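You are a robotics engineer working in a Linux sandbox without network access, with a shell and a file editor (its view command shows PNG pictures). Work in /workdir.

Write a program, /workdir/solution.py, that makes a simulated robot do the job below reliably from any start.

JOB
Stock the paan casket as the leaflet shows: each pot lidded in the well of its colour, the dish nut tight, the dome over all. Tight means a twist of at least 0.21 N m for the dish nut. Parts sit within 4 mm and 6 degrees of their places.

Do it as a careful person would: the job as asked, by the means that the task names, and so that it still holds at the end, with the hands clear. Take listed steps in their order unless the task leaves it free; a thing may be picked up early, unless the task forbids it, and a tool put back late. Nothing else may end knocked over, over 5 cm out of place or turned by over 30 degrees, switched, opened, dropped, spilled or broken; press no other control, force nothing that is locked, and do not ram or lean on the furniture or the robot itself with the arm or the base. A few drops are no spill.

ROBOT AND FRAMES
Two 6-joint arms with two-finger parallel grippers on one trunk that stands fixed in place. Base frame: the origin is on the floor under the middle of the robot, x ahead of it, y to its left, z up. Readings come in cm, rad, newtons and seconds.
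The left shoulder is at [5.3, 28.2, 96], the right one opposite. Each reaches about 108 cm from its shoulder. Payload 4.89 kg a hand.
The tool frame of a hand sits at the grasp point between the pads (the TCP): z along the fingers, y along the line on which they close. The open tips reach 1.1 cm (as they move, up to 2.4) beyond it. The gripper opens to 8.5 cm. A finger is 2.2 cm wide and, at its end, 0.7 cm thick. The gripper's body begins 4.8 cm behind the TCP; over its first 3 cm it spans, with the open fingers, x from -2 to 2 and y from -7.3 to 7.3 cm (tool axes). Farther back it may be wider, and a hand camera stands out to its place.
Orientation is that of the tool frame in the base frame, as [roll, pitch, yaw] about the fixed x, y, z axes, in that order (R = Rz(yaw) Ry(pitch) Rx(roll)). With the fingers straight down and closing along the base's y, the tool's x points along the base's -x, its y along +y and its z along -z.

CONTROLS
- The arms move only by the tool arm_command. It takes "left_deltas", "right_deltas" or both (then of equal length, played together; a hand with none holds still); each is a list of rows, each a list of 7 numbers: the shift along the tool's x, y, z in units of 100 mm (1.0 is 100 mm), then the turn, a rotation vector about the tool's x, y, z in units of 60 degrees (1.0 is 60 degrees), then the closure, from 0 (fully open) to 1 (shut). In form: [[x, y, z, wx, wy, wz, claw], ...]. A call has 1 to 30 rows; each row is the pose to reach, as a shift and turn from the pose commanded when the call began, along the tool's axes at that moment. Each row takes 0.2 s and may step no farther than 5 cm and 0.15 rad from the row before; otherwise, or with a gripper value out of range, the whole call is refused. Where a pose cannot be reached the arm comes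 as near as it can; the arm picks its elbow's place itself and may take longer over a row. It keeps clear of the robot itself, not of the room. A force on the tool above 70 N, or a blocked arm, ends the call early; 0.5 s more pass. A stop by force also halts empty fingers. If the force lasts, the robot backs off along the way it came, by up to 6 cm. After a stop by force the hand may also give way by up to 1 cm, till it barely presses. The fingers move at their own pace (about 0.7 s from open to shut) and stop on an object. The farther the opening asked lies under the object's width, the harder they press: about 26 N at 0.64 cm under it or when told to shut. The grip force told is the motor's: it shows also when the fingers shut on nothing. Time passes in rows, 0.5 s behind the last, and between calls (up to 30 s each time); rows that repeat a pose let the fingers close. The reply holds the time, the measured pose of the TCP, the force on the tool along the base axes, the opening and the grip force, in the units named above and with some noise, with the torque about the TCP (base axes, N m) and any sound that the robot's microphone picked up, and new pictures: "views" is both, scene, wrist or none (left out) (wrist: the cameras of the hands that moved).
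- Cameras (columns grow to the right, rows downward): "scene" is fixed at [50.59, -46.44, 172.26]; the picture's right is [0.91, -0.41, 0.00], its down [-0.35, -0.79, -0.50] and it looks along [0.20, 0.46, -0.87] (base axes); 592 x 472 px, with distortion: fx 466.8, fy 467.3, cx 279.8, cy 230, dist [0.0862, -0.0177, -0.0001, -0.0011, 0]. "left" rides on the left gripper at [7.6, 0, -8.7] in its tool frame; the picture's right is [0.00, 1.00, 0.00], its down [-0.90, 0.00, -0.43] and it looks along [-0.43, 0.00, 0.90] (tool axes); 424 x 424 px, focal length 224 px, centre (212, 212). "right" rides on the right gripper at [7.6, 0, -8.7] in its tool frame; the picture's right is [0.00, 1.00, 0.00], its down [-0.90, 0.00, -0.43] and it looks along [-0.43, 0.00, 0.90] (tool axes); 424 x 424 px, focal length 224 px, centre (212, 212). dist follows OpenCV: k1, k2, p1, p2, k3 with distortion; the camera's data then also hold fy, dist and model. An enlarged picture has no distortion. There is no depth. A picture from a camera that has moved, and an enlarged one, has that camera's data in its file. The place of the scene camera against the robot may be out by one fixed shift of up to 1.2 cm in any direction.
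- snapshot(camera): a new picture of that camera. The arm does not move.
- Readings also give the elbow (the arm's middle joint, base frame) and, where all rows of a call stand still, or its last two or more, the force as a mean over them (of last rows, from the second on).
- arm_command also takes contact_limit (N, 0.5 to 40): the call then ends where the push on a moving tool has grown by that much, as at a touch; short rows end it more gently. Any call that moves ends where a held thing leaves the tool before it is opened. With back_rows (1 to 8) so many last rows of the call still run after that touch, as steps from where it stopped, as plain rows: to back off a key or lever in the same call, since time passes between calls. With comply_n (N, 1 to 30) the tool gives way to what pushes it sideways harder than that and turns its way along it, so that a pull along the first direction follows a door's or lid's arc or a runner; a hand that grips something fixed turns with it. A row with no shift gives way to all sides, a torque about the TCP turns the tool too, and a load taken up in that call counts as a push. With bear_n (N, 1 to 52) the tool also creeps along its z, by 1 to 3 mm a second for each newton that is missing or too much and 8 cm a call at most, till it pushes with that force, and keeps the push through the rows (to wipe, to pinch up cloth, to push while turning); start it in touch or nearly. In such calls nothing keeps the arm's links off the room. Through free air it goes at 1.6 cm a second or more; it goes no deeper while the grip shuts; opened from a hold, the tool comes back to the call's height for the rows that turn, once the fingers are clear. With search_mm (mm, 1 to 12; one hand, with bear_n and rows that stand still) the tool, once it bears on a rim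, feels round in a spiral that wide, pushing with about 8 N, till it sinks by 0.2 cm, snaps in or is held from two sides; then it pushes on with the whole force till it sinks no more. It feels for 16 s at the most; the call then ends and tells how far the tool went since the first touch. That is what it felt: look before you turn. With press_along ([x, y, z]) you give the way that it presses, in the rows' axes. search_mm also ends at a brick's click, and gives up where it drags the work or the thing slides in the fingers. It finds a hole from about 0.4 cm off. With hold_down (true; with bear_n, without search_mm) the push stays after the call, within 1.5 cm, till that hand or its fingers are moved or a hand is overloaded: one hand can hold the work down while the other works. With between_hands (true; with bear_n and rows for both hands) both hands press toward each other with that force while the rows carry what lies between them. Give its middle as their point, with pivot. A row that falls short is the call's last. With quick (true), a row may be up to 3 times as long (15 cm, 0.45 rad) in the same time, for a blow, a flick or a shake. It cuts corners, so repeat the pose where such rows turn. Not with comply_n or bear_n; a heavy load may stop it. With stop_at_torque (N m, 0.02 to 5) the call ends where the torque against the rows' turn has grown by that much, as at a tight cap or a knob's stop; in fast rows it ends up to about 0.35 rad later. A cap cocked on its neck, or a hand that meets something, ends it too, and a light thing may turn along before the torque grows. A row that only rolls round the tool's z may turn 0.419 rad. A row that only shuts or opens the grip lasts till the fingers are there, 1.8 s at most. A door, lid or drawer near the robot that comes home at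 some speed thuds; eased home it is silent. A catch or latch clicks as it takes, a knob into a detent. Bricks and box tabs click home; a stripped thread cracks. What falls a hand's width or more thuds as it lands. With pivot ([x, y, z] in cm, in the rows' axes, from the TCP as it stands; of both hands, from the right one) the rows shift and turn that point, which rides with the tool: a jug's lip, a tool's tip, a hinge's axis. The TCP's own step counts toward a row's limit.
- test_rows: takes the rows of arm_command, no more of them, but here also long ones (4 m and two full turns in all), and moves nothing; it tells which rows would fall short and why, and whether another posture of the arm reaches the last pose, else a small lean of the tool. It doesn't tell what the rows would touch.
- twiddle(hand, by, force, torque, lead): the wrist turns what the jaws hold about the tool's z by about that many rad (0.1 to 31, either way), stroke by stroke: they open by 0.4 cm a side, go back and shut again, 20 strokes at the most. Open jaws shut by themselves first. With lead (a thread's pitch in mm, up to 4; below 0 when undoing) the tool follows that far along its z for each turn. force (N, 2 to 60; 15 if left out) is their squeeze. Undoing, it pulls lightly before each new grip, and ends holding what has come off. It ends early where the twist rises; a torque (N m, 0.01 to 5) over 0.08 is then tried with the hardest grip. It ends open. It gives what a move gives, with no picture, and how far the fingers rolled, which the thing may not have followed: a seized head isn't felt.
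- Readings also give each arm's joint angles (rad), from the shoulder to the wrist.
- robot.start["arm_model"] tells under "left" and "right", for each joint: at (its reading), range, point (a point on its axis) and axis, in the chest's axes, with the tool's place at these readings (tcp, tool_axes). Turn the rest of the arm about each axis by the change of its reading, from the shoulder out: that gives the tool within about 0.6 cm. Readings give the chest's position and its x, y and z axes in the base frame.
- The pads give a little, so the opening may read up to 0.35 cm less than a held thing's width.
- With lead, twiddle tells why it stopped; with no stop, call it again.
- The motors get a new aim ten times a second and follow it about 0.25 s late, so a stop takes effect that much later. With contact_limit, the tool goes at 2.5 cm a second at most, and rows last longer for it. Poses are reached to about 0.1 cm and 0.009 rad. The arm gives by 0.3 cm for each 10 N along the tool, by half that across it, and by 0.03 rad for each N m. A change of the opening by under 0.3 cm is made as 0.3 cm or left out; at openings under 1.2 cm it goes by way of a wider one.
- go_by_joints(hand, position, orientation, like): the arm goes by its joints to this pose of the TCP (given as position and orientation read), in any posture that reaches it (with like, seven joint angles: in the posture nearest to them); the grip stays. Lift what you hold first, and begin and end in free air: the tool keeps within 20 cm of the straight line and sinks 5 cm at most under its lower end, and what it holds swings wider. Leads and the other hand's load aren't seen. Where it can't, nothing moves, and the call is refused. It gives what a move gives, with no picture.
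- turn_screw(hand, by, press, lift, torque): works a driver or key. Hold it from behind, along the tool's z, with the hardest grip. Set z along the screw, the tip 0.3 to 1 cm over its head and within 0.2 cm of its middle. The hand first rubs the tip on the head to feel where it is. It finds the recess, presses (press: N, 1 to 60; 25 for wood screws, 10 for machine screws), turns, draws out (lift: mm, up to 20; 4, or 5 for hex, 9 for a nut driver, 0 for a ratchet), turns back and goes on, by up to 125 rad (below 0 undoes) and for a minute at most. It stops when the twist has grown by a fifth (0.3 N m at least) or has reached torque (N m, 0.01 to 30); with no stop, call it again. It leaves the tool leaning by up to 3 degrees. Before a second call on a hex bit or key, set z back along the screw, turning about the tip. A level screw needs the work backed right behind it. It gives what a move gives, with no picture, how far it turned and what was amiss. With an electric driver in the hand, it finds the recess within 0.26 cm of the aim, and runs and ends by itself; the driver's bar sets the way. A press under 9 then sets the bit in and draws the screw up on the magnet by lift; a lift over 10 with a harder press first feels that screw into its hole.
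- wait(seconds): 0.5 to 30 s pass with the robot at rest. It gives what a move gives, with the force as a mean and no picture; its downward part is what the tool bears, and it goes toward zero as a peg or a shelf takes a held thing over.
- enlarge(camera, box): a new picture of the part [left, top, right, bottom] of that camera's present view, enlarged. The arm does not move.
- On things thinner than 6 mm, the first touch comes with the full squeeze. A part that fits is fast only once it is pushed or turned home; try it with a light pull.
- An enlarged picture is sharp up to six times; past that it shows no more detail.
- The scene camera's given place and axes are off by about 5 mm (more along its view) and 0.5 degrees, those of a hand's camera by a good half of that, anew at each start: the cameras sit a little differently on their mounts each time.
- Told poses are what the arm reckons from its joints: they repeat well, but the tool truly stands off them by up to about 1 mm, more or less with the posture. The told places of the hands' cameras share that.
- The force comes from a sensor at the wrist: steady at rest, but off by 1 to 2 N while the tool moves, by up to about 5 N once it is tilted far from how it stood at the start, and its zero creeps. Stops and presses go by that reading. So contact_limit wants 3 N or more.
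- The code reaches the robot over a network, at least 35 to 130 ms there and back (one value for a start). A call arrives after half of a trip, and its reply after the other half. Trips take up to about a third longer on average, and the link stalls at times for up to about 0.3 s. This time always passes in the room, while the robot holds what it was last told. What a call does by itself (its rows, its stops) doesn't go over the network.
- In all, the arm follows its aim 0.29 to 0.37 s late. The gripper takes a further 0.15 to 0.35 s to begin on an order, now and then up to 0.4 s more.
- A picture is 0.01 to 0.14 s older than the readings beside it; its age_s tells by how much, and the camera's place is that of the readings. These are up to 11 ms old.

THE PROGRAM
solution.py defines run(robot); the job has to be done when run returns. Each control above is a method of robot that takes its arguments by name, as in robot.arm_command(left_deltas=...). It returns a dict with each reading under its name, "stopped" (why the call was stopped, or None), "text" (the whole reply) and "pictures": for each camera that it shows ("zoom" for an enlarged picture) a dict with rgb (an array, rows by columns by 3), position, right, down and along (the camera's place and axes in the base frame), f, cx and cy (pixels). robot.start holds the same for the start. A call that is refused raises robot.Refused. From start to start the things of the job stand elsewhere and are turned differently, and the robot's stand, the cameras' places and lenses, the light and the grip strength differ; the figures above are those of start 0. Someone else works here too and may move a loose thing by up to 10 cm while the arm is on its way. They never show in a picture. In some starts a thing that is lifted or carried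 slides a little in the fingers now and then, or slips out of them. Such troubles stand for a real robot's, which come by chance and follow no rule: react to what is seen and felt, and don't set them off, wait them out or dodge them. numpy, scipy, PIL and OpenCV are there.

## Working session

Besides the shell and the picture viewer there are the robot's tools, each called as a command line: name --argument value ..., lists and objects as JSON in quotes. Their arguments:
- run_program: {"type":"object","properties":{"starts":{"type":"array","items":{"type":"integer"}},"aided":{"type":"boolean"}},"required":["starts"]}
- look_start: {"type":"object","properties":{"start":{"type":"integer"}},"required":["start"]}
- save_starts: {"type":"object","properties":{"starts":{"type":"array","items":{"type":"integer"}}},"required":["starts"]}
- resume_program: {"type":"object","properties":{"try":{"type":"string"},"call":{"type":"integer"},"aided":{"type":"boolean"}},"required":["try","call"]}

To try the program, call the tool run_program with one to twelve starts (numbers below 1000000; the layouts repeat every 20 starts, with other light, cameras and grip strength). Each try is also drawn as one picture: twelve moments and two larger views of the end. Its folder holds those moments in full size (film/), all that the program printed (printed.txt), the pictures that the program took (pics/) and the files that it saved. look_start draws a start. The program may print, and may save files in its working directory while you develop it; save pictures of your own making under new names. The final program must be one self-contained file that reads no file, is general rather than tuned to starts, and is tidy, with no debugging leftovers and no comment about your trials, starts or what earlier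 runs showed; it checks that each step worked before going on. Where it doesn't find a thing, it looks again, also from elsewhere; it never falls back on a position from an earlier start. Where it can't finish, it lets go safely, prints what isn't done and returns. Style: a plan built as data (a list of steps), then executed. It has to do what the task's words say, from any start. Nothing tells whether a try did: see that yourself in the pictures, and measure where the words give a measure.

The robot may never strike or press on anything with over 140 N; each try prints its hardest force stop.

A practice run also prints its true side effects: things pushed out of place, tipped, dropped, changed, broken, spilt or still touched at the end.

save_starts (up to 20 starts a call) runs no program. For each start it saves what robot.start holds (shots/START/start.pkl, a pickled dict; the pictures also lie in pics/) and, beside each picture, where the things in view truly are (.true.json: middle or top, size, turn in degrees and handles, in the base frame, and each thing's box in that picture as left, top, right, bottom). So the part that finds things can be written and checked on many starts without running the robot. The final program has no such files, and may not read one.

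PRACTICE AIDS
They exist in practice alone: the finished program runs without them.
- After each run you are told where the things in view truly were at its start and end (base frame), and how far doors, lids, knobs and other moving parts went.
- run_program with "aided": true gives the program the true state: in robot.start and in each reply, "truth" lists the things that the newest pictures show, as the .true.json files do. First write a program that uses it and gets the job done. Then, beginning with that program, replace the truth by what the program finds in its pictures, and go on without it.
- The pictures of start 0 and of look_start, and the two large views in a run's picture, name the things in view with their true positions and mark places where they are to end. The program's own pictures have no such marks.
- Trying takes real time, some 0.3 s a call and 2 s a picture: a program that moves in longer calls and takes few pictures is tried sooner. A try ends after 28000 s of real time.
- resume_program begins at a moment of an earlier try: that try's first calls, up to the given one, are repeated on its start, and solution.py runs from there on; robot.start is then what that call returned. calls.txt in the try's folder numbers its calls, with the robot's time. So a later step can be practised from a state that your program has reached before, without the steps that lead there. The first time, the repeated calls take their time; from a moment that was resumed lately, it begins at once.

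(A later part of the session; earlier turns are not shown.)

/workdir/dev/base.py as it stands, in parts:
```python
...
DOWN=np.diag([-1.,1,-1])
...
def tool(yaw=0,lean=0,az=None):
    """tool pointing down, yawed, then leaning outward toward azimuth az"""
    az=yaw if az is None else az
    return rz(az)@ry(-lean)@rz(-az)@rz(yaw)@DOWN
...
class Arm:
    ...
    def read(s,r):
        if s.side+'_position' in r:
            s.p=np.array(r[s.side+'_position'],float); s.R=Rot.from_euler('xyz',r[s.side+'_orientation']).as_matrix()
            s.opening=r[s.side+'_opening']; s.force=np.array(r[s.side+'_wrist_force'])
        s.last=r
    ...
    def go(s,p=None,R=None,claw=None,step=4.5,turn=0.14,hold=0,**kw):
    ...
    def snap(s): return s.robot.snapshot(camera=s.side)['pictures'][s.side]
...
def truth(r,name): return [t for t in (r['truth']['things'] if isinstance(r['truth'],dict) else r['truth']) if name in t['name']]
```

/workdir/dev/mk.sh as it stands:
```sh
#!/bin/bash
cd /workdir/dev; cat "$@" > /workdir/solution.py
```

View /workdir/pics/a.png

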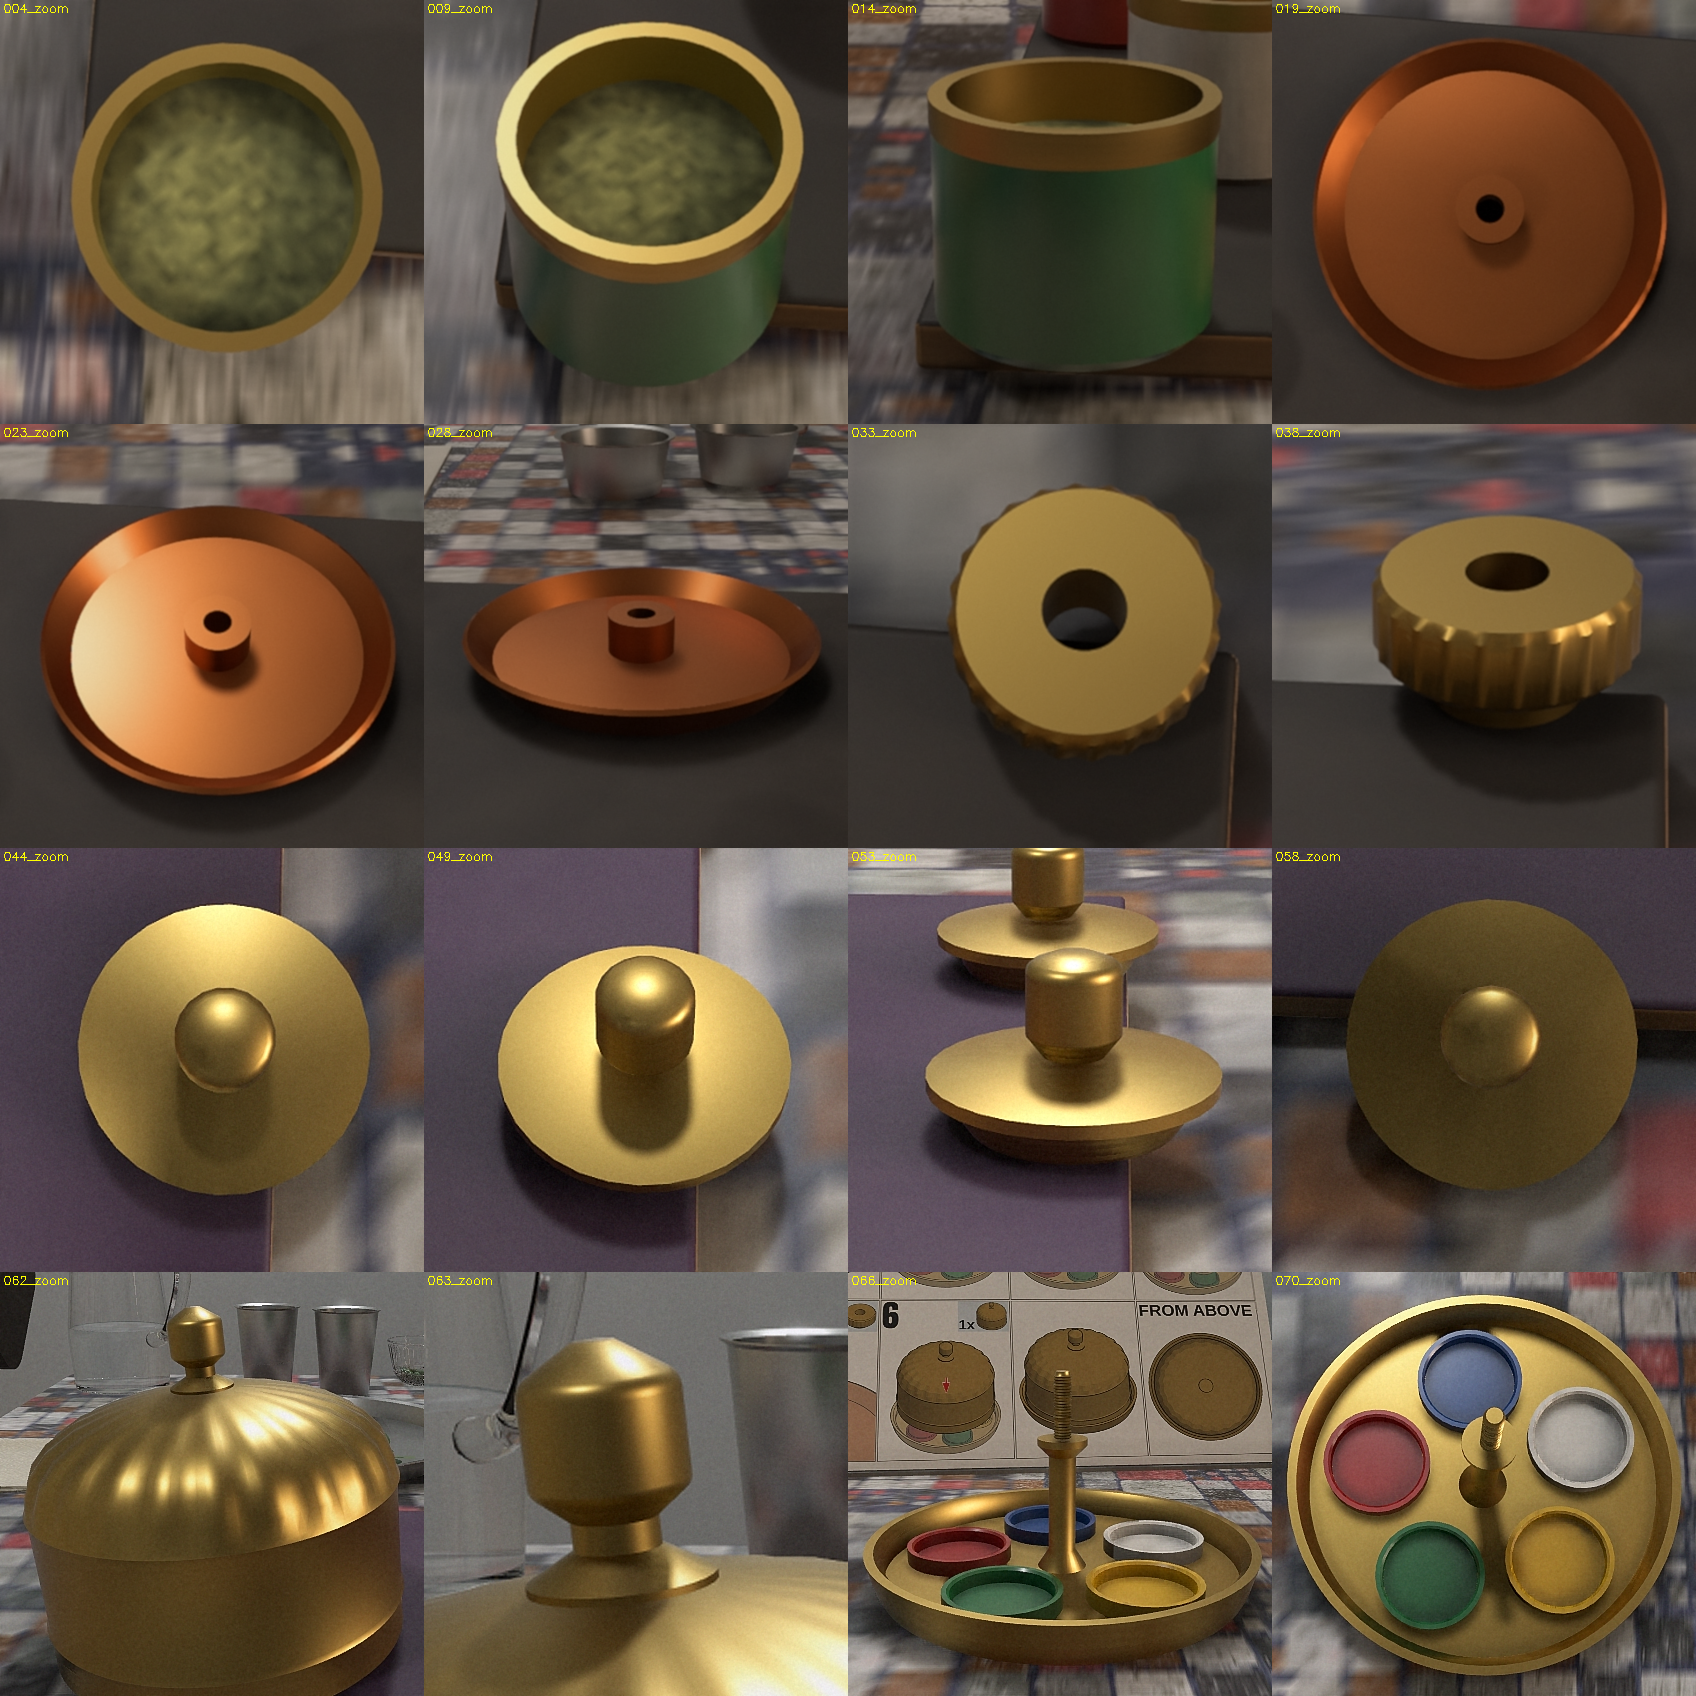

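```bash
cd /workdir/dev; cat > util.py <<'E'
import json,cv2,numpy as np
def load(f):
    f=f[:-4] if f.endswith('.png') else f
    c=json.load(open(f+'.json')); c={k:(np.array(v) if isinstance(v,list) else v) for k,v in c.items()}
    c['rgb']=cv2.imread(f+'.png')[:,:,::-1].copy(); return c
def proj(c,P):
    d=np.asarray(P,float)-c['position']; z=d@c['along']
    return np.stack([c['cx']+c['f']*(d@c['right'])/z,c['cy']+c['f']*(d@c['down'])/z],-1)
def plane(c,o,ex,ey,xr,yr,k,grid=0.5):
    xs=np.arange(xr[0],xr[1],1/k); ys=np.arange(yr[1],yr[0],-1/k)
    P=np.asarray(o)+xs[None,:,None]*ex+ys[:,None,None]*ey
    uv=proj(c,P).astype(np.float32)-0.5
    im=cv2.remap(c['rgb'][:,:,::-1].copy(),uv[...,0],uv[...,1],cv2.INTER_CUBIC)
    im=(255*(im/255.)**0.7).astype(np.uint8)
    ov=im.copy()
    for x in np.arange(np.ceil(xr[0]/grid)*grid,xr[1],grid):
        u=int(round((x-xr[0])*k)); cv2.line(ov,(u,0),(u,im.shape[0]),(255,255,0),1); cv2.putText(im,'%g'%round(x,2),(u+1,10),0,0.35,(255,255,255));cv2.putText(ov,'%g'%round(x,2),(u+1,10),0,0.35,(255,255,255))
    for y in np.arange(np.ceil(yr[0]/grid)*grid,yr[1],grid):
        v=int(round((yr[1]-y)*k)); cv2.line(ov,(0,v),(im.shape[1],v),(255,255,0),1); cv2.putText(im,'%g'%round(y,2),(1,v-1),0,0.35,(255,255,255));cv2.putText(ov,'%g'%round(y,2),(1,v-1),0,0.35,(255,255,255))
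    return cv2.addWeighted(im,0.65,ov,0.35,0)
def side(c,o,xr,yr,k,grid=0.5):
    o=np.array(o,float); d=o-c['position']; d[2]=0; d/=np.linalg.norm(d)
    return plane(c,o,np.array([d[1],-d[0],0]),np.array([0,0,1.]),xr,yr,k,grid)
def tile(ims,cols):
    h=max(i.shape[0] for i in ims); w=max(i.shape[1] for i in ims)
    o=np.zeros((h*((len(ims)+cols-1)//cols),w*cols,3),np.uint8)
    for n,i in enumerate(ims): o[n//cols*h:n//cols*h+i.shape[0],n%cols*w:n%cols*w+i.shape[1]]=i
    return o
E
python3 - <<'E'
from util import *
P='../runs/005_start6/pics/'
ims=[side(load(P+'014_zoom'),[64.1,-22.6,76.8],[-2.6,2.6],[-1,4.2],110),
side(load(P+'053_zoom'),[69.3,12.7,76.8],[-2.6,2.6],[-1,4.2],110),
side(load(P+'038_zoom'),[83.6,-50.1,76.8],[-1.8,1.8],[-1,2.6],159,0.2),
side(load(P+'028_zoom'),[78.1,-36.4,76.8],[-6.2,2],[-3,5.2],70,0.5),
side(load('../runs/004_start6/pics/014_zoom'),[77.2,-6.1,76],[-2.6,2.6],[4.6,9.8],110),
side(load(P+'066_zoom'),[77.2,-6.1,76],[-9.5,2.5],[-2,10],47.6,1)]
cv2.imwrite('../pics/a.png',tile(ims,3))
E
```

```text
(no output)
```

View /workdir/pics/a.png

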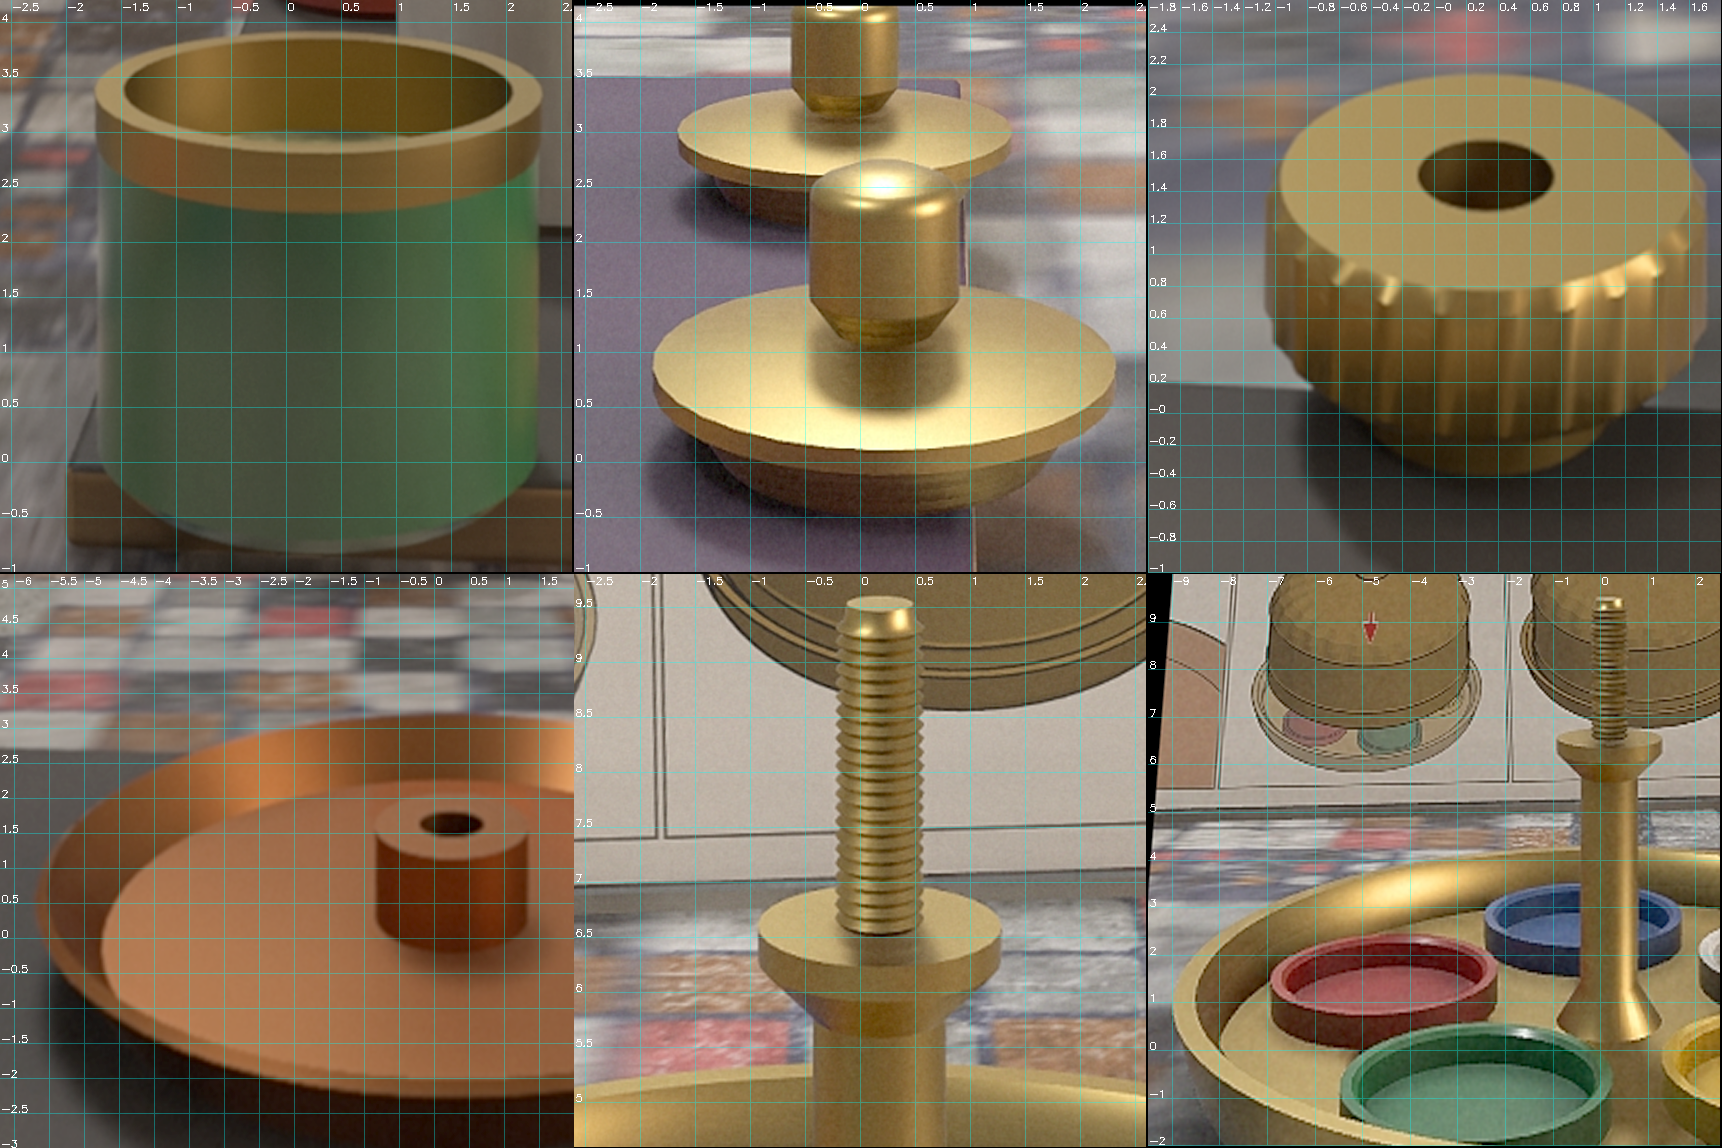

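```bash
cd /workdir/dev; python3 - <<'E'
from util import *
from scipy.optimize import least_squares
P='../runs/005_start6/pics/'
c=load(P+'070_zoom')
a=plane(c,[77.2,-6.1,77.1],np.array([0,-1.,0]),np.array([1.,0,0]),[-9.5,9.5],[-9.5,9.5],44,1)
c=load(P+'062_zoom')
b=side(c,[68,40.5,76.6],[-9.5,9.5],[-3,16],44,1)
cv2.imwrite('../pics/a.png',tile([a,b],2))
E
python3 -c "import torch" ; python3 -c "import numba"; python3 -c "import mujoco"; python3 -c "import sklearn, skimage"; python3 -V
```

```text
Python 3.13.15Traceback (most recent call last):
  File "<string>", line 1, in <module>
    import torch
ModuleNotFoundError: No module named 'torch'
Traceback (most recent call last):
  File "<string>", line 1, in <module>
    import numba
ModuleNotFoundError: No module named 'numba'
Traceback (most recent call last):
  File "<string>", line 1, in <module>
    import sklearn, skimage
ModuleNotFoundError: No module named 'sklearn'
```

View /workdir/pics/a.png

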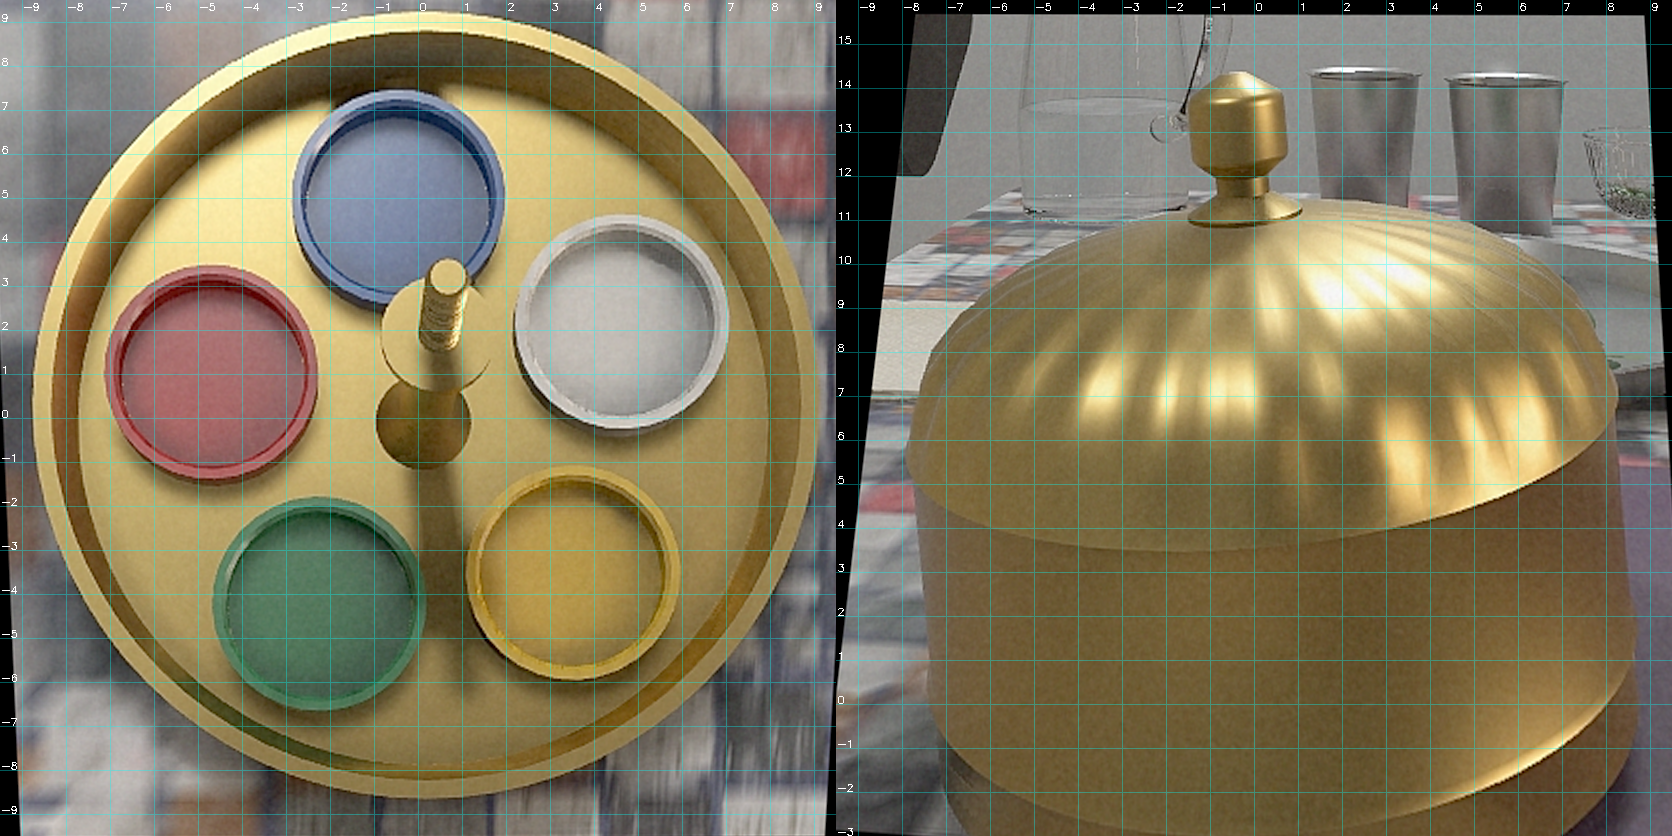

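```bash
cd /workdir/dev; cat > e3.py <<'E'
def tipx(o): return 1.1+np.sqrt(5.75**2-(3.7-(8.5-o)/2)**2)-4.4
def cl(o): return 1-o/8.5
def show(tag,A):
    r=A.last; s=A.side
    print(tag,r['time_s'],A.p,r[s+'_wrist_force'],r[s+'_wrist_torque'],'o',A.opening,r[s+'_gripper_force'],r['stopped'],[l for l in r['text'].split('\n') if not l.startswith(('left','right','chest','time_s'))])
def pick(A,c,ztip,w,yaw=0,slack=1.6):
    R=tool(yaw); z=ztip+tipx(w)
    A.go([c[0],c[1],96],R,claw=cl(w+slack))
    A.go([c[0],c[1],z+1],hold=1); A.go([c[0],c[1],z],hold=1)
    A.go(claw=cl(max(w-0.7,0))); show('grip',A)
    A.go([c[0],c[1],93])
def put(A,c,ztip,w,yaw=0,slack=0.6,high=93,rel=True):
    R=tool(yaw); z=ztip+tipx(w)
    A.go([c[0],c[1],high],R)
    A.go([c[0],c[1],z+1.5],hold=1);A.go([c[0],c[1],z+1.2],hold=1); show(' above',A)
    A.go([c[0],c[1],z-0.5],step=0.15,contact_limit=4); show(' down %.2f'%z,A)
    if rel:
        A.go(claw=cl(w+slack)); show(' open',A)
        A.go([c[0],c[1],high])
def run(robot):
    L=Arm(robot,'left'); Rr=Arm(robot,'right'); T=robot.start
    t=truth(T,'tray')[0]; tr=np.array(t['centre'])
    W={}
    for k,n in enumerate(['yellow','white','blue','red','green']):
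        a=t['yaw']+18+72*k; W[n]=(tr+4.9*np.array([np.cos(np.radians(a)),np.sin(np.radians(a)),0]),(a+90)%180-90)
    L.go([55,35,105])
    for n,(w,yaw) in W.items():
        c=truth(T,n)[0]['centre']
        pick(Rr,c,76.8+1.6,4.0); put(Rr,w,76.4+1.6,4.0,yaw)
    Rr.go([58,-35,100],DOWN)
    lids=[l for l in truth(T,'pot lid') if l['tilt']==0]
    for l,(w,yaw) in zip(lids,W.values()):
        pick(L,l['centre'],76.8+1.3,1.36); put(L,w,76.4+3.4-0.5+1.3,1.36,yaw)
    L.go([58,25,100],DOWN)
    pick(Rr,truth(T,'leaf dish')[0]['centre'],76.8+0.4,2.16); Rr.snap(); put(Rr,tr,82.3+0.4,2.16)
    pick(Rr,truth(T,'dish nut')[0]['centre'],76.8+0.35,2.8); Rr.snap(); put(Rr,tr,85.0+0.35,2.8,rel=False)
    r=Rr.snap()
    for i in range(4):
        r=robot.twiddle(hand='right',by=25,lead=1.25,torque=0.3); Rr.read(r); show('tw',Rr)
        r=robot.snapshot(camera='right'); print([(x['name'],x['centre'],x['yaw']) for x in r['truth'] if 'tray' in x['name'] or 'nut' in x['name']])
E
./mk.sh base.py e3.py
```

```text
(no output)
```

run_program --starts '[6]' --aided true

```text
start 6: the program ran to its end; ended at 396 s after 122 calls; force stops 0; side effects: none; picture: runs/006_start6/film.png
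truly, at the start (base frame, cm): paan casket tray middle [77.2, -6.1, 80.6], turned -155.0 degrees; white pot middle [71.9, -25.7, 78.5], turned 172.0 degrees; pot lid middle [60.3, 22.7, 77.7], turned 38.0 degrees; blue pot middle [64.1, -42.2, 78.5], turned -83.0 degrees; pot lid middle [69.3, 12.7, 78.0], turned -171.0 degrees; red pot middle [82.5, -24.0, 78.5], turned -47.0 degrees; pot lid middle [78.9, 21.7, 78.0], turned -135.0 degrees; green pot middle [64.1, -22.6, 78.5], turned -52.0 degrees; pot lid middle [77.1, 13.1, 78.0], turned 81.0 degrees; yellow pot middle [73.7, -46.9, 78.5], turned -86.0 degrees; pot lid middle [84.5, 34.2, 77.8], turned 34.0 degrees; leaf dish middle [78.1, -36.4, 77.6], turned -94.0 degrees; casket dome middle [68.0, 40.5, 83.7], turned -180.0 degrees; dish nut middle [83.6, -50.1, 77.5], turned 131.0 degrees; dome board middle [72.5, 26.8, 76.4], turned -92.0 degrees; pot board middle [73.8, -36.1, 76.4], turned -94.0 degrees
truly, at the end (base frame, cm): paan casket tray middle [77.2, -6.1, 80.6], turned -164.0 degrees; white pot middle [78.6, -10.9, 78.2], turned 98.0 degrees; pot lid middle [60.3, 22.7, 77.7], turned 38.0 degrees; blue pot middle [82.0, -6.2, 78.2], turned -85.0 degrees; pot lid middle [73.1, -9.0, 80.5], turned -137.0 degrees; red pot middle [78.9, -1.5, 78.2], turned 23.0 degrees; pot lid middle [78.6, -10.8, 80.5], turned 152.0 degrees; green pot middle [73.2, -3.0, 78.2], turned -90.0 degrees; pot lid middle [82.1, -6.2, 80.5], turned 80.0 degrees; yellow pot middle [73.1, -8.9, 78.2], turned -51.0 degrees; pot lid middle [84.5, 34.2, 77.8], turned 34.0 degrees; leaf dish middle [77.2, -6.1, 83.2], turned -104.0 degrees; casket dome middle [68.0, 40.5, 83.7], turned -180.0 degrees; dish nut middle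 [77.2, -6.1, 84.7], turned -24.0 degrees; dome board middle [72.5, 26.8, 76.4], turned -92.0 degrees; leaflet middle [105.9, -1.8, 89.3], turned -84.0 degrees
the row's line, as far along as the tool got"]
 open 161.9 [82.06 -5.49 83.07] [0.3, 0.3, 0.6] [-0.05, 0.05, 0.02] o 1.92 0.0 None []
grip 173.9 [ 78.11 -36.39  79.69] [-1.4, -0.4, -0.2] [0.05, -0.2, 0.01] o 2.21 25.0 None []
 above 180.2 [77.18 -6.11 86.34] [-1.3, -0.3, -1.0] [0.06, -0.2, 0.0] o 2.21 25.7 None []
 down 85.13 183.0 [77.17 -6.13 85.29] [-1.4, -0.6, 0.5] [0.09, -0.25, 0.0] o 2.21 25.3 stopped in row 11 (right hand): the force on the tool changed by as much as was asked; the commanded pose now lies on the row's line, as far along as the tool got ["stopped in row 11 (right hand): the force on the tool changed by as much as was asked; the commanded pose now lies on the row's line, as far along as the tool got"]
 open 184.4 [77.17 -6.13 85.29] [-1.1, -1.4, 0.5] [0.21, -0.16, 0.0] o 2.72 0.0 None []
grip 193.8 [ 83.56 -50.07  79.47] [-1.0, -0.1, -0.3] [0.02, -0.15, 0.0] o 2.8 21.9 None []
 above 200.5 [77.25 -6.1  88.98] [-1.2, 0.0, -0.4] [0.0, -0.18, 0.01] o 2.8 22.1 None []
 down 87.74 203.3 [77.17 -6.09 87.88] [-1.0, 0.2, 0.3] [-0.01, -0.06, 0.0] o 2.8 22.6 stopped in row 11 (right hand): the force on the tool changed by as much as was asked; the commanded pose now lies on the row's line, as far along as the tool got ["stopped in row 11 (right hand): the force on the tool changed by as much as was asked; the commanded pose now lies on the row's line, as far along as the tool got"]
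tw 269.3 [77.14 -6.06 87.64] [-0.9, 0.5, -0.7] [-0.07, -0.14, 0.0] o 4.16 0.1 None ['fingers rolled: 17.977', 'strokes: 7']
[('paan casket tray', [77.1, -6.1, 80.6], -155.0), ('dish nut', [77.1, -6.1, 85.1], 178.0)]
tw 334.3 [77.13 -6.1  87.44] [-1.0, -0.1, -0.6] [0.03, -0.16, 0.0] o 4.16 0.1 None ['fingers rolled: 15.708', 'strokes: 6']
[('paan casket tray', [77.2, -6.1, 80.6], -155.0), ('dish nut', [77.2, -6.1, 84.8], -2.0)]
tw 383.1 [77.16 -6.1  87.41] [-1.3, -0.4, -0.5] [0.07, -0.18, 0.0] o 4.13 0.2 the twist at the wrist rose to the torque asked for ['fingers rolled: 7.226', 'strokes: 5', 'stopped: the twist at the wrist rose to the torque asked for']
[('paan casket tray', [77.2, -6.1, 80.6], -158.0), ('dish nut', [77.2, -6.1, 84.7], -19.0)]
tw 396.0 [77.15 -6.08 87.41] [-0.9, 0.5, -0.6] [-0.07, -0.13, -0.01] o 3.92 0.0 the twist at the wrist rose to the torque asked for ['fingers rolled: 0.0', 'strokes: 2', 'stopped: the twist at the wrist rose to the torque asked for']
[('paan casket tray', [77.2, -6.1, 80.6], -164.0), ('dish nut', [77.2, -6.1, 84.7], -24.0)]
```

```bash
cd /workdir; cut -c1-105 runs/006_start6/printed.txt | head -24; grep -n twiddle runs/006_start6/calls.txt; tail -12 runs/006_start6/calls.txt
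```

```text
grip 9.0 [ 73.62 -46.91  80.62] [-0.8, -0.2, 0.4] [0.01, -0.15, -0.01] o 4.0 21.7 None []
 above 15.7 [73.61 -9.51 81.5 ] [-0.7, -0.5, -0.4] [0.07, -0.11, 0.0] o 4.0 21.7 None []
 down 80.26 18.5 [73.69 -9.44 80.33] [-0.5, -0.3, 0.9] [0.09, -0.1, 0.0] o 4.0 21.9 stopped in row 11 (ri
 open 19.9 [73.59 -9.44 80.34] [-0.3, -0.1, 0.7] [0.02, -0.04, -0.01] o 4.64 0.0 None []
grip 28.3 [ 71.93 -25.75  80.61] [-0.6, -0.2, 0.2] [0.01, -0.09, 0.0] o 3.97 21.4 None []
 above 34.9 [ 79.28 -10.58  81.39] [-0.4, 0.6, -0.7] [-0.09, -0.06, 0.0] o 3.97 21.6 None []
 down 80.26 37.6 [ 79.3  -10.57  80.31] [-0.4, 0.3, 1.0] [-0.08, -0.06, 0.0] o 3.97 21.0 stopped in row 1
 open 39.0 [ 79.3  -10.57  80.31] [-0.8, 0.6, 0.2] [-0.09, -0.12, 0.0] o 4.61 0.1 None []
grip 47.9 [ 64.19 -42.2   80.64] [-0.6, -0.8, 0.7] [0.11, -0.11, -0.01] o 4.0 22.5 None []
 above 56.5 [82.13 -5.4  81.46] [-0.7, -0.5, -0.5] [0.07, -0.12, 0.0] o 4.0 21.6 None []
 down 80.26 59.4 [82.08 -5.5  80.31] [-1.1, -0.1, 0.9] [-0.01, -0.17, 0.0] o 4.0 21.9 stopped in row 11 (
 open 60.8 [82.08 -5.5  80.31] [-0.7, -0.2, 0.1] [0.03, -0.1, 0.0] o 4.64 0.0 None []
grip 70.9 [ 82.57 -23.93  80.72] [-1.4, -0.1, 0.1] [0.01, -0.17, 0.0] o 4.0 22.0 None []
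 above 77.7 [78.09 -1.27 81.52] [-0.2, -0.5, -0.3] [0.05, -0.04, 0.0] o 4.0 22.2 None []
 down 80.26 80.3 [78.12 -1.26 80.42] [-0.7, -0.3, 0.5] [0.02, -0.14, 0.0] o 4.0 21.8 stopped in row 10 (r
 open 81.6 [78.12 -1.26 80.42] [-0.9, -0.5, 0.5] [0.08, -0.14, 0.01] o 4.64 0.0 None []
grip 90.7 [ 64.14 -22.61  80.66] [-0.7, -0.6, -0.1] [0.09, -0.11, 0.0] o 4.03 21.6 None []
 above 96.7 [72.95 -3.72 81.45] [-0.7, -0.4, -0.8] [0.06, -0.1, -0.01] o 4.03 21.6 None []
 down 80.26 99.6 [72.9  -3.7  80.37] [-0.5, -0.5, 0.4] [0.05, -0.11, 0.0] o 4.03 21.7 stopped in row 11 (
 open 101.0 [72.9  -3.7  80.36] [-0.9, -0.3, -0.1] [0.05, -0.14, 0.0] o 4.64 0.0 None []
grip 111.8 [69.33 12.74 80.61] [-0.9, -0.2, 0.3] [0.03, -0.12, 0.02] o 1.31 20.0 None []
 above 117.7 [73.68 -9.45 84.26] [0.1, 0.1, 0.3] [-0.01, 0.01, 0.01] o 1.31 19.4 None []
 down 83.05 120.5 [73.61 -9.51 83.12] [-0.1, 0.1, 1.4] [-0.04, -0.04, 0.02] o 1.31 19.8 stopped in row 11
 open 121.9 [73.61 -9.5  83.12] [0.4, 0.3, 1.3] [-0.04, 0.05, 0.03] o 1.92 0.1 None []
115:115 269.3 s twiddle
117:117 334.3 s twiddle
119:119 383.1 s twiddle
121:121 396.0 s twiddle
111 199.4 s arm_command
112 200.5 s arm_command
113 203.3 s arm_command
114 203.4 s snapshot
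115 269.3 s twiddle
116 269.4 s snapshot
117 334.3 s twiddle
118 334.4 s snapshot
119 383.1 s twiddle
120 383.3 s snapshot
121 396.0 s twiddle
122 396.2 s snapshot
```

View /workdir/runs/006_start6/film.png

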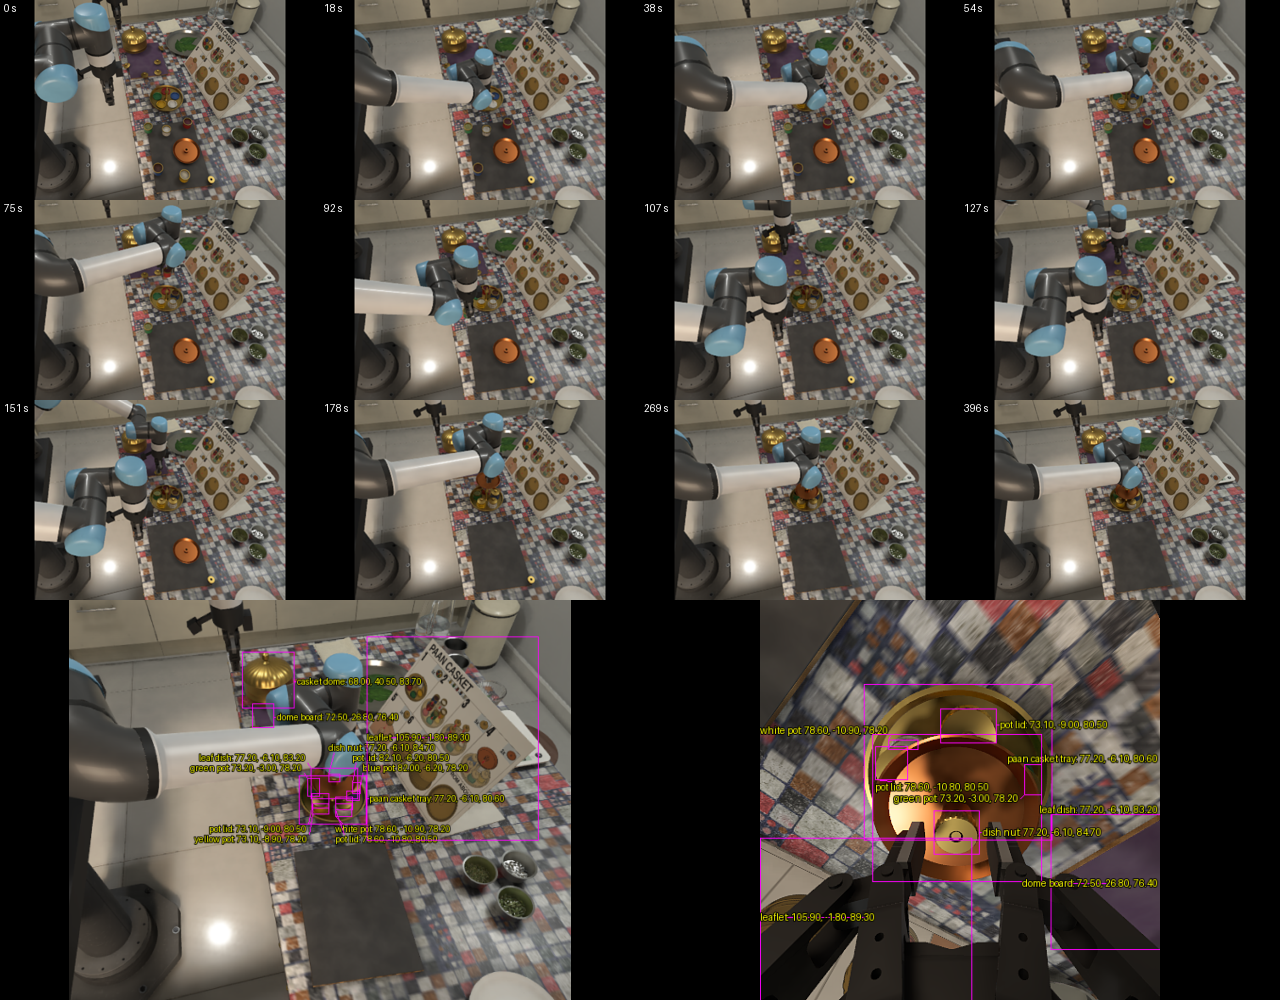

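```bash
cd /workdir/dev; sed -n '1,/^def run/p' e3.py | sed '$d' | sed "s/,r\['stopped'\],/,/; s/\[l for l in r/[l[:90] for l in r/" > aid.py; cat > e4.py <<'E'
def run(robot):
    L=Arm(robot,'left'); Rr=Arm(robot,'right')
    def tt():
        r=robot.snapshot(camera='right'); print([(x['name'][:6],x['centre'],x['yaw']) for x in r['truth'] if 'tray' in x['name'] or 'nut' in x['name']])
    def turn(A,deg,n,**kw):
        rows=[[0,0,0,0,0,deg*k/n/60,A.claw] for k in range(1,n+1)]
        r=robot.arm_command(right_deltas=rows+[rows[-1]]*kw.pop('hold',0),**kw); A.read(r); show('turn %g'%np.degrees(r['right_orientation'][2]),A)
    Rr.claw=cl(4.1)
    Rr.go(R=tool(40),hold=2); show('free',Rr)
    Rr.go(claw=1); show('grip',Rr); Rr.go(hold=3); show('grip',Rr)
    for i in range(3): turn(Rr,4,4,hold=2)
    tt()
    r=robot.arm_command(right_deltas=[[0,0,0,0,0,0,1]]*8,bear_n=12); Rr.read(r); show('bear',Rr)
    for i in range(4): turn(Rr,3,4,hold=2,bear_n=12)
    tt()
    Rr.go(claw=cl(4)); show('open',Rr)
    Rr.go([77.2,-6.1,87.45],tool(0),hold=1); Rr.go(claw=1)
    Rr.go([74,-6.1,87.45],step=0.4); show('drag',Rr)
    Rr.go([70,-6.1,87.45],step=0.4); show('drag',Rr); tt()
    Rr.go([70,-6.1,89],step=0.4,hold=3); show('lift',Rr)
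    Rr.go([70,-6.1,87.2],step=0.2,contact_limit=5); show('down',Rr)
    Rr.go(claw=cl(4)); Rr.go([70,-6.1,95]); tt(); Rr.go([55,-35,100])
    L.go([60,30,104],tool(0),claw=cl(5)); L.go([68,40.5-0.45,100],hold=2); show('free',L); L.go([68,40.5-0.45,88.6+2.4]); L.go(claw=1); show('grip',L)
    L.go(L.p+[0,0,12],hold=2); show('lift',L); L.snap(); L.go([70,-6.1,103],hold=1); L.snap()
    L.go([70,-6.1,93]); L.go([70,-6.1,90],step=0.2,contact_limit=5); show('down',L); L.go(claw=cl(5)); L.go(L.p+[0,0,8]); L.snap()
E
./mk.sh base.py aid.py e4.py
```

```text
(no output)
```

resume_program --try "006_start6" --call 119 --aided true

```text
start 6: the program ran to its end; ended at 444 s after 38 calls; force stops 0; side effects: none; picture: runs/007_start6/film.png
truly, at the start (base frame, cm): paan casket tray middle [77.2, -6.1, 80.6], turned -155.0 degrees; white pot middle [71.9, -25.7, 78.5], turned 172.0 degrees; pot lid middle [60.3, 22.7, 77.7], turned 38.0 degrees; blue pot middle [64.1, -42.2, 78.5], turned -83.0 degrees; pot lid middle [69.3, 12.7, 78.0], turned -171.0 degrees; red pot middle [82.5, -24.0, 78.5], turned -47.0 degrees; pot lid middle [78.9, 21.7, 78.0], turned -135.0 degrees; green pot middle [64.1, -22.6, 78.5], turned -52.0 degrees; pot lid middle [77.1, 13.1, 78.0], turned 81.0 degrees; yellow pot middle [73.7, -46.9, 78.5], turned -86.0 degrees; pot lid middle [84.5, 34.2, 77.8], turned 34.0 degrees; leaf dish middle [78.1, -36.4, 77.6], turned -94.0 degrees; casket dome middle [68.0, 40.5, 83.7], turned -180.0 degrees; dish nut middle [83.6, -50.1, 77.5], turned 131.0 degrees; dome board middle [72.5, 26.8, 76.4], turned -92.0 degrees; pot board middle [73.8, -36.1, 76.4], turned -94.0 degrees
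truly, at the end (base frame, cm): paan casket tray middle [70.0, -6.1, 80.6], turned -160.0 degrees; casket dome middle [70.0, -6.2, 83.5], turned -179.0 degrees; pot board middle [73.8, -36.1, 76.4], turned -94.0 degrees; leaflet middle [105.9, -1.8, 89.3], turned -84.0 degrees; dome board middle [72.5, 26.8, 76.4], turned -92.0 degrees
free 384.7 [77.16 -6.11 87.39] [-1.2, 0.1, -0.5] [-0.01, -0.17, 0.0] o 4.13 0.0 []
grip 386.3 [77.16 -6.1  87.4 ] [-1.7, 0.6, 0.0] [0.06, -0.22, 0.04] o 2.72 36.7 []
grip 387.8 [77.16 -6.1  87.4 ] [-1.6, 0.8, -0.3] [-0.04, -0.25, 0.13] o 2.72 37.1 []
turn -143.411 389.8 [77.15 -6.1  87.4 ] [-0.9, -0.2, -0.9] [-0.18, -0.19, 0.35] o 2.72 36.9 []
turn -147.193 391.8 [77.16 -6.1  87.39] [-1.0, -0.1, -0.2] [0.0, -0.15, 0.36] o 2.75 36.5 []
turn -151.089 393.7 [77.16 -6.1  87.39] [-0.8, -0.3, -0.8] [0.08, -0.11, 0.29] o 2.75 37.0 []
[('paan c', [77.2, -6.1, 80.6], -161.0), ('dish n', [77.2, -6.1, 84.7], -23.0)]
bear 396.2 [77.16 -6.1  87.39] [-3.7, -1.9, 12.3] [0.01, -0.05, 0.16] o 2.75 36.7 []
turn -154.527 398.2 [77.19 -6.08 87.35] [-3.9, -0.9, 10.7] [-0.08, -0.14, 0.2] o 2.8 37.3 []
turn -157.621 400.1 [77.22 -6.07 87.29] [-1.2, -0.9, 11.6] [-0.07, -0.16, 0.18] o 2.8 36.6 []
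turn -160.715 402.1 [77.22 -6.07 87.23] [-0.7, -1.3, 12.2] [-0.07, -0.13, 0.14] o 2.8 37.5 []
turn -163.809 404.0 [77.21 -6.08 87.17] [-0.7, -1.7, 11.9] [-0.05, -0.11, 0.06] o 2.75 36.7 []
[('paan c', [77.2, -6.1, 80.6], -161.0), ('dish n', [77.2, -6.1, 84.7], -23.0)]
open 405.9 [77.21 -6.08 87.17] [-1.0, 0.0, -0.6] [0.01, -0.13, 0.0] o 3.97 0.1 []
drag 411.4 [74.05 -6.17 86.96] [-0.8, 0.4, -17.3] [-0.05, -0.1, 0.0] o 2.59 36.8 []
drag 414.4 [70.07 -6.08 87.96] [-1.2, 0.6, -16.6] [-0.06, -0.15, 0.0] o 2.59 37.3 []
[('paan c', [70.1, -6.1, 81.9], -160.0), ('dish n', [70.1, -6.1, 85.9], -23.0)]
lift 416.5 [69.95 -6.03 88.95] [-1.3, 0.1, -17.5] [0.02, -0.18, 0.0] o 2.59 35.9 []
down 419.0 [70.02 -6.13 87.23] [-0.7, 0.0, -16.6] [0.02, -0.1, 0.02] o 2.59 37.1 []
[('paan c', [70.0, -6.1, 80.6], -160.0), ('dish n', [70.0, -6.1, 84.7], -23.0)]
free 428.7 [67.99 40.14 99.96] [0.5, -0.2, 0.1] [0.0, 0.06, 0.03] o 5.04 0.0 []
grip 431.4 [68.03 40.04 91.06] [0.4, 0.0, 1.0] [-0.02, 0.11, 0.01] o 2.16 36.7 []
lift 433.2 [ 67.99  40.04 103.04] [0.2, -0.2, -4.2] [0.01, 0.05, 0.03] o 2.16 37.0 []
down 441.4 [69.96 -6.1  90.81] [-0.6, 0.0, -2.7] [-0.09, 0.05, 0.05] o 2.16 36.6 ['stopped in row 14 (left hand): the force on the tool changed by as much as was asked; the ']
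```

```bash
cd /workdir; cut -c1-170 runs/007*/printed.txt | head -14
```

```text
free 384.7 [77.16 -6.11 87.39] [-1.2, 0.1, -0.5] [-0.01, -0.17, 0.0] o 4.13 0.0 []
grip 386.3 [77.16 -6.1  87.4 ] [-1.7, 0.6, 0.0] [0.06, -0.22, 0.04] o 2.72 36.7 []
grip 387.8 [77.16 -6.1  87.4 ] [-1.6, 0.8, -0.3] [-0.04, -0.25, 0.13] o 2.72 37.1 []
turn -143.411 389.8 [77.15 -6.1  87.4 ] [-0.9, -0.2, -0.9] [-0.18, -0.19, 0.35] o 2.72 36.9 []
turn -147.193 391.8 [77.16 -6.1  87.39] [-1.0, -0.1, -0.2] [0.0, -0.15, 0.36] o 2.75 36.5 []
turn -151.089 393.7 [77.16 -6.1  87.39] [-0.8, -0.3, -0.8] [0.08, -0.11, 0.29] o 2.75 37.0 []
[('paan c', [77.2, -6.1, 80.6], -161.0), ('dish n', [77.2, -6.1, 84.7], -23.0)]
bear 396.2 [77.16 -6.1  87.39] [-3.7, -1.9, 12.3] [0.01, -0.05, 0.16] o 2.75 36.7 []
turn -154.527 398.2 [77.19 -6.08 87.35] [-3.9, -0.9, 10.7] [-0.08, -0.14, 0.2] o 2.8 37.3 []
turn -157.621 400.1 [77.22 -6.07 87.29] [-1.2, -0.9, 11.6] [-0.07, -0.16, 0.18] o 2.8 36.6 []
turn -160.715 402.1 [77.22 -6.07 87.23] [-0.7, -1.3, 12.2] [-0.07, -0.13, 0.14] o 2.8 37.5 []
turn -163.809 404.0 [77.21 -6.08 87.17] [-0.7, -1.7, 11.9] [-0.05, -0.11, 0.06] o 2.75 36.7 []
[('paan c', [77.2, -6.1, 80.6], -161.0), ('dish n', [77.2, -6.1, 84.7], -23.0)]
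open 405.9 [77.21 -6.08 87.17] [-1.0, 0.0, -0.6] [0.01, -0.13, 0.0] o 3.97 0.1 []
```

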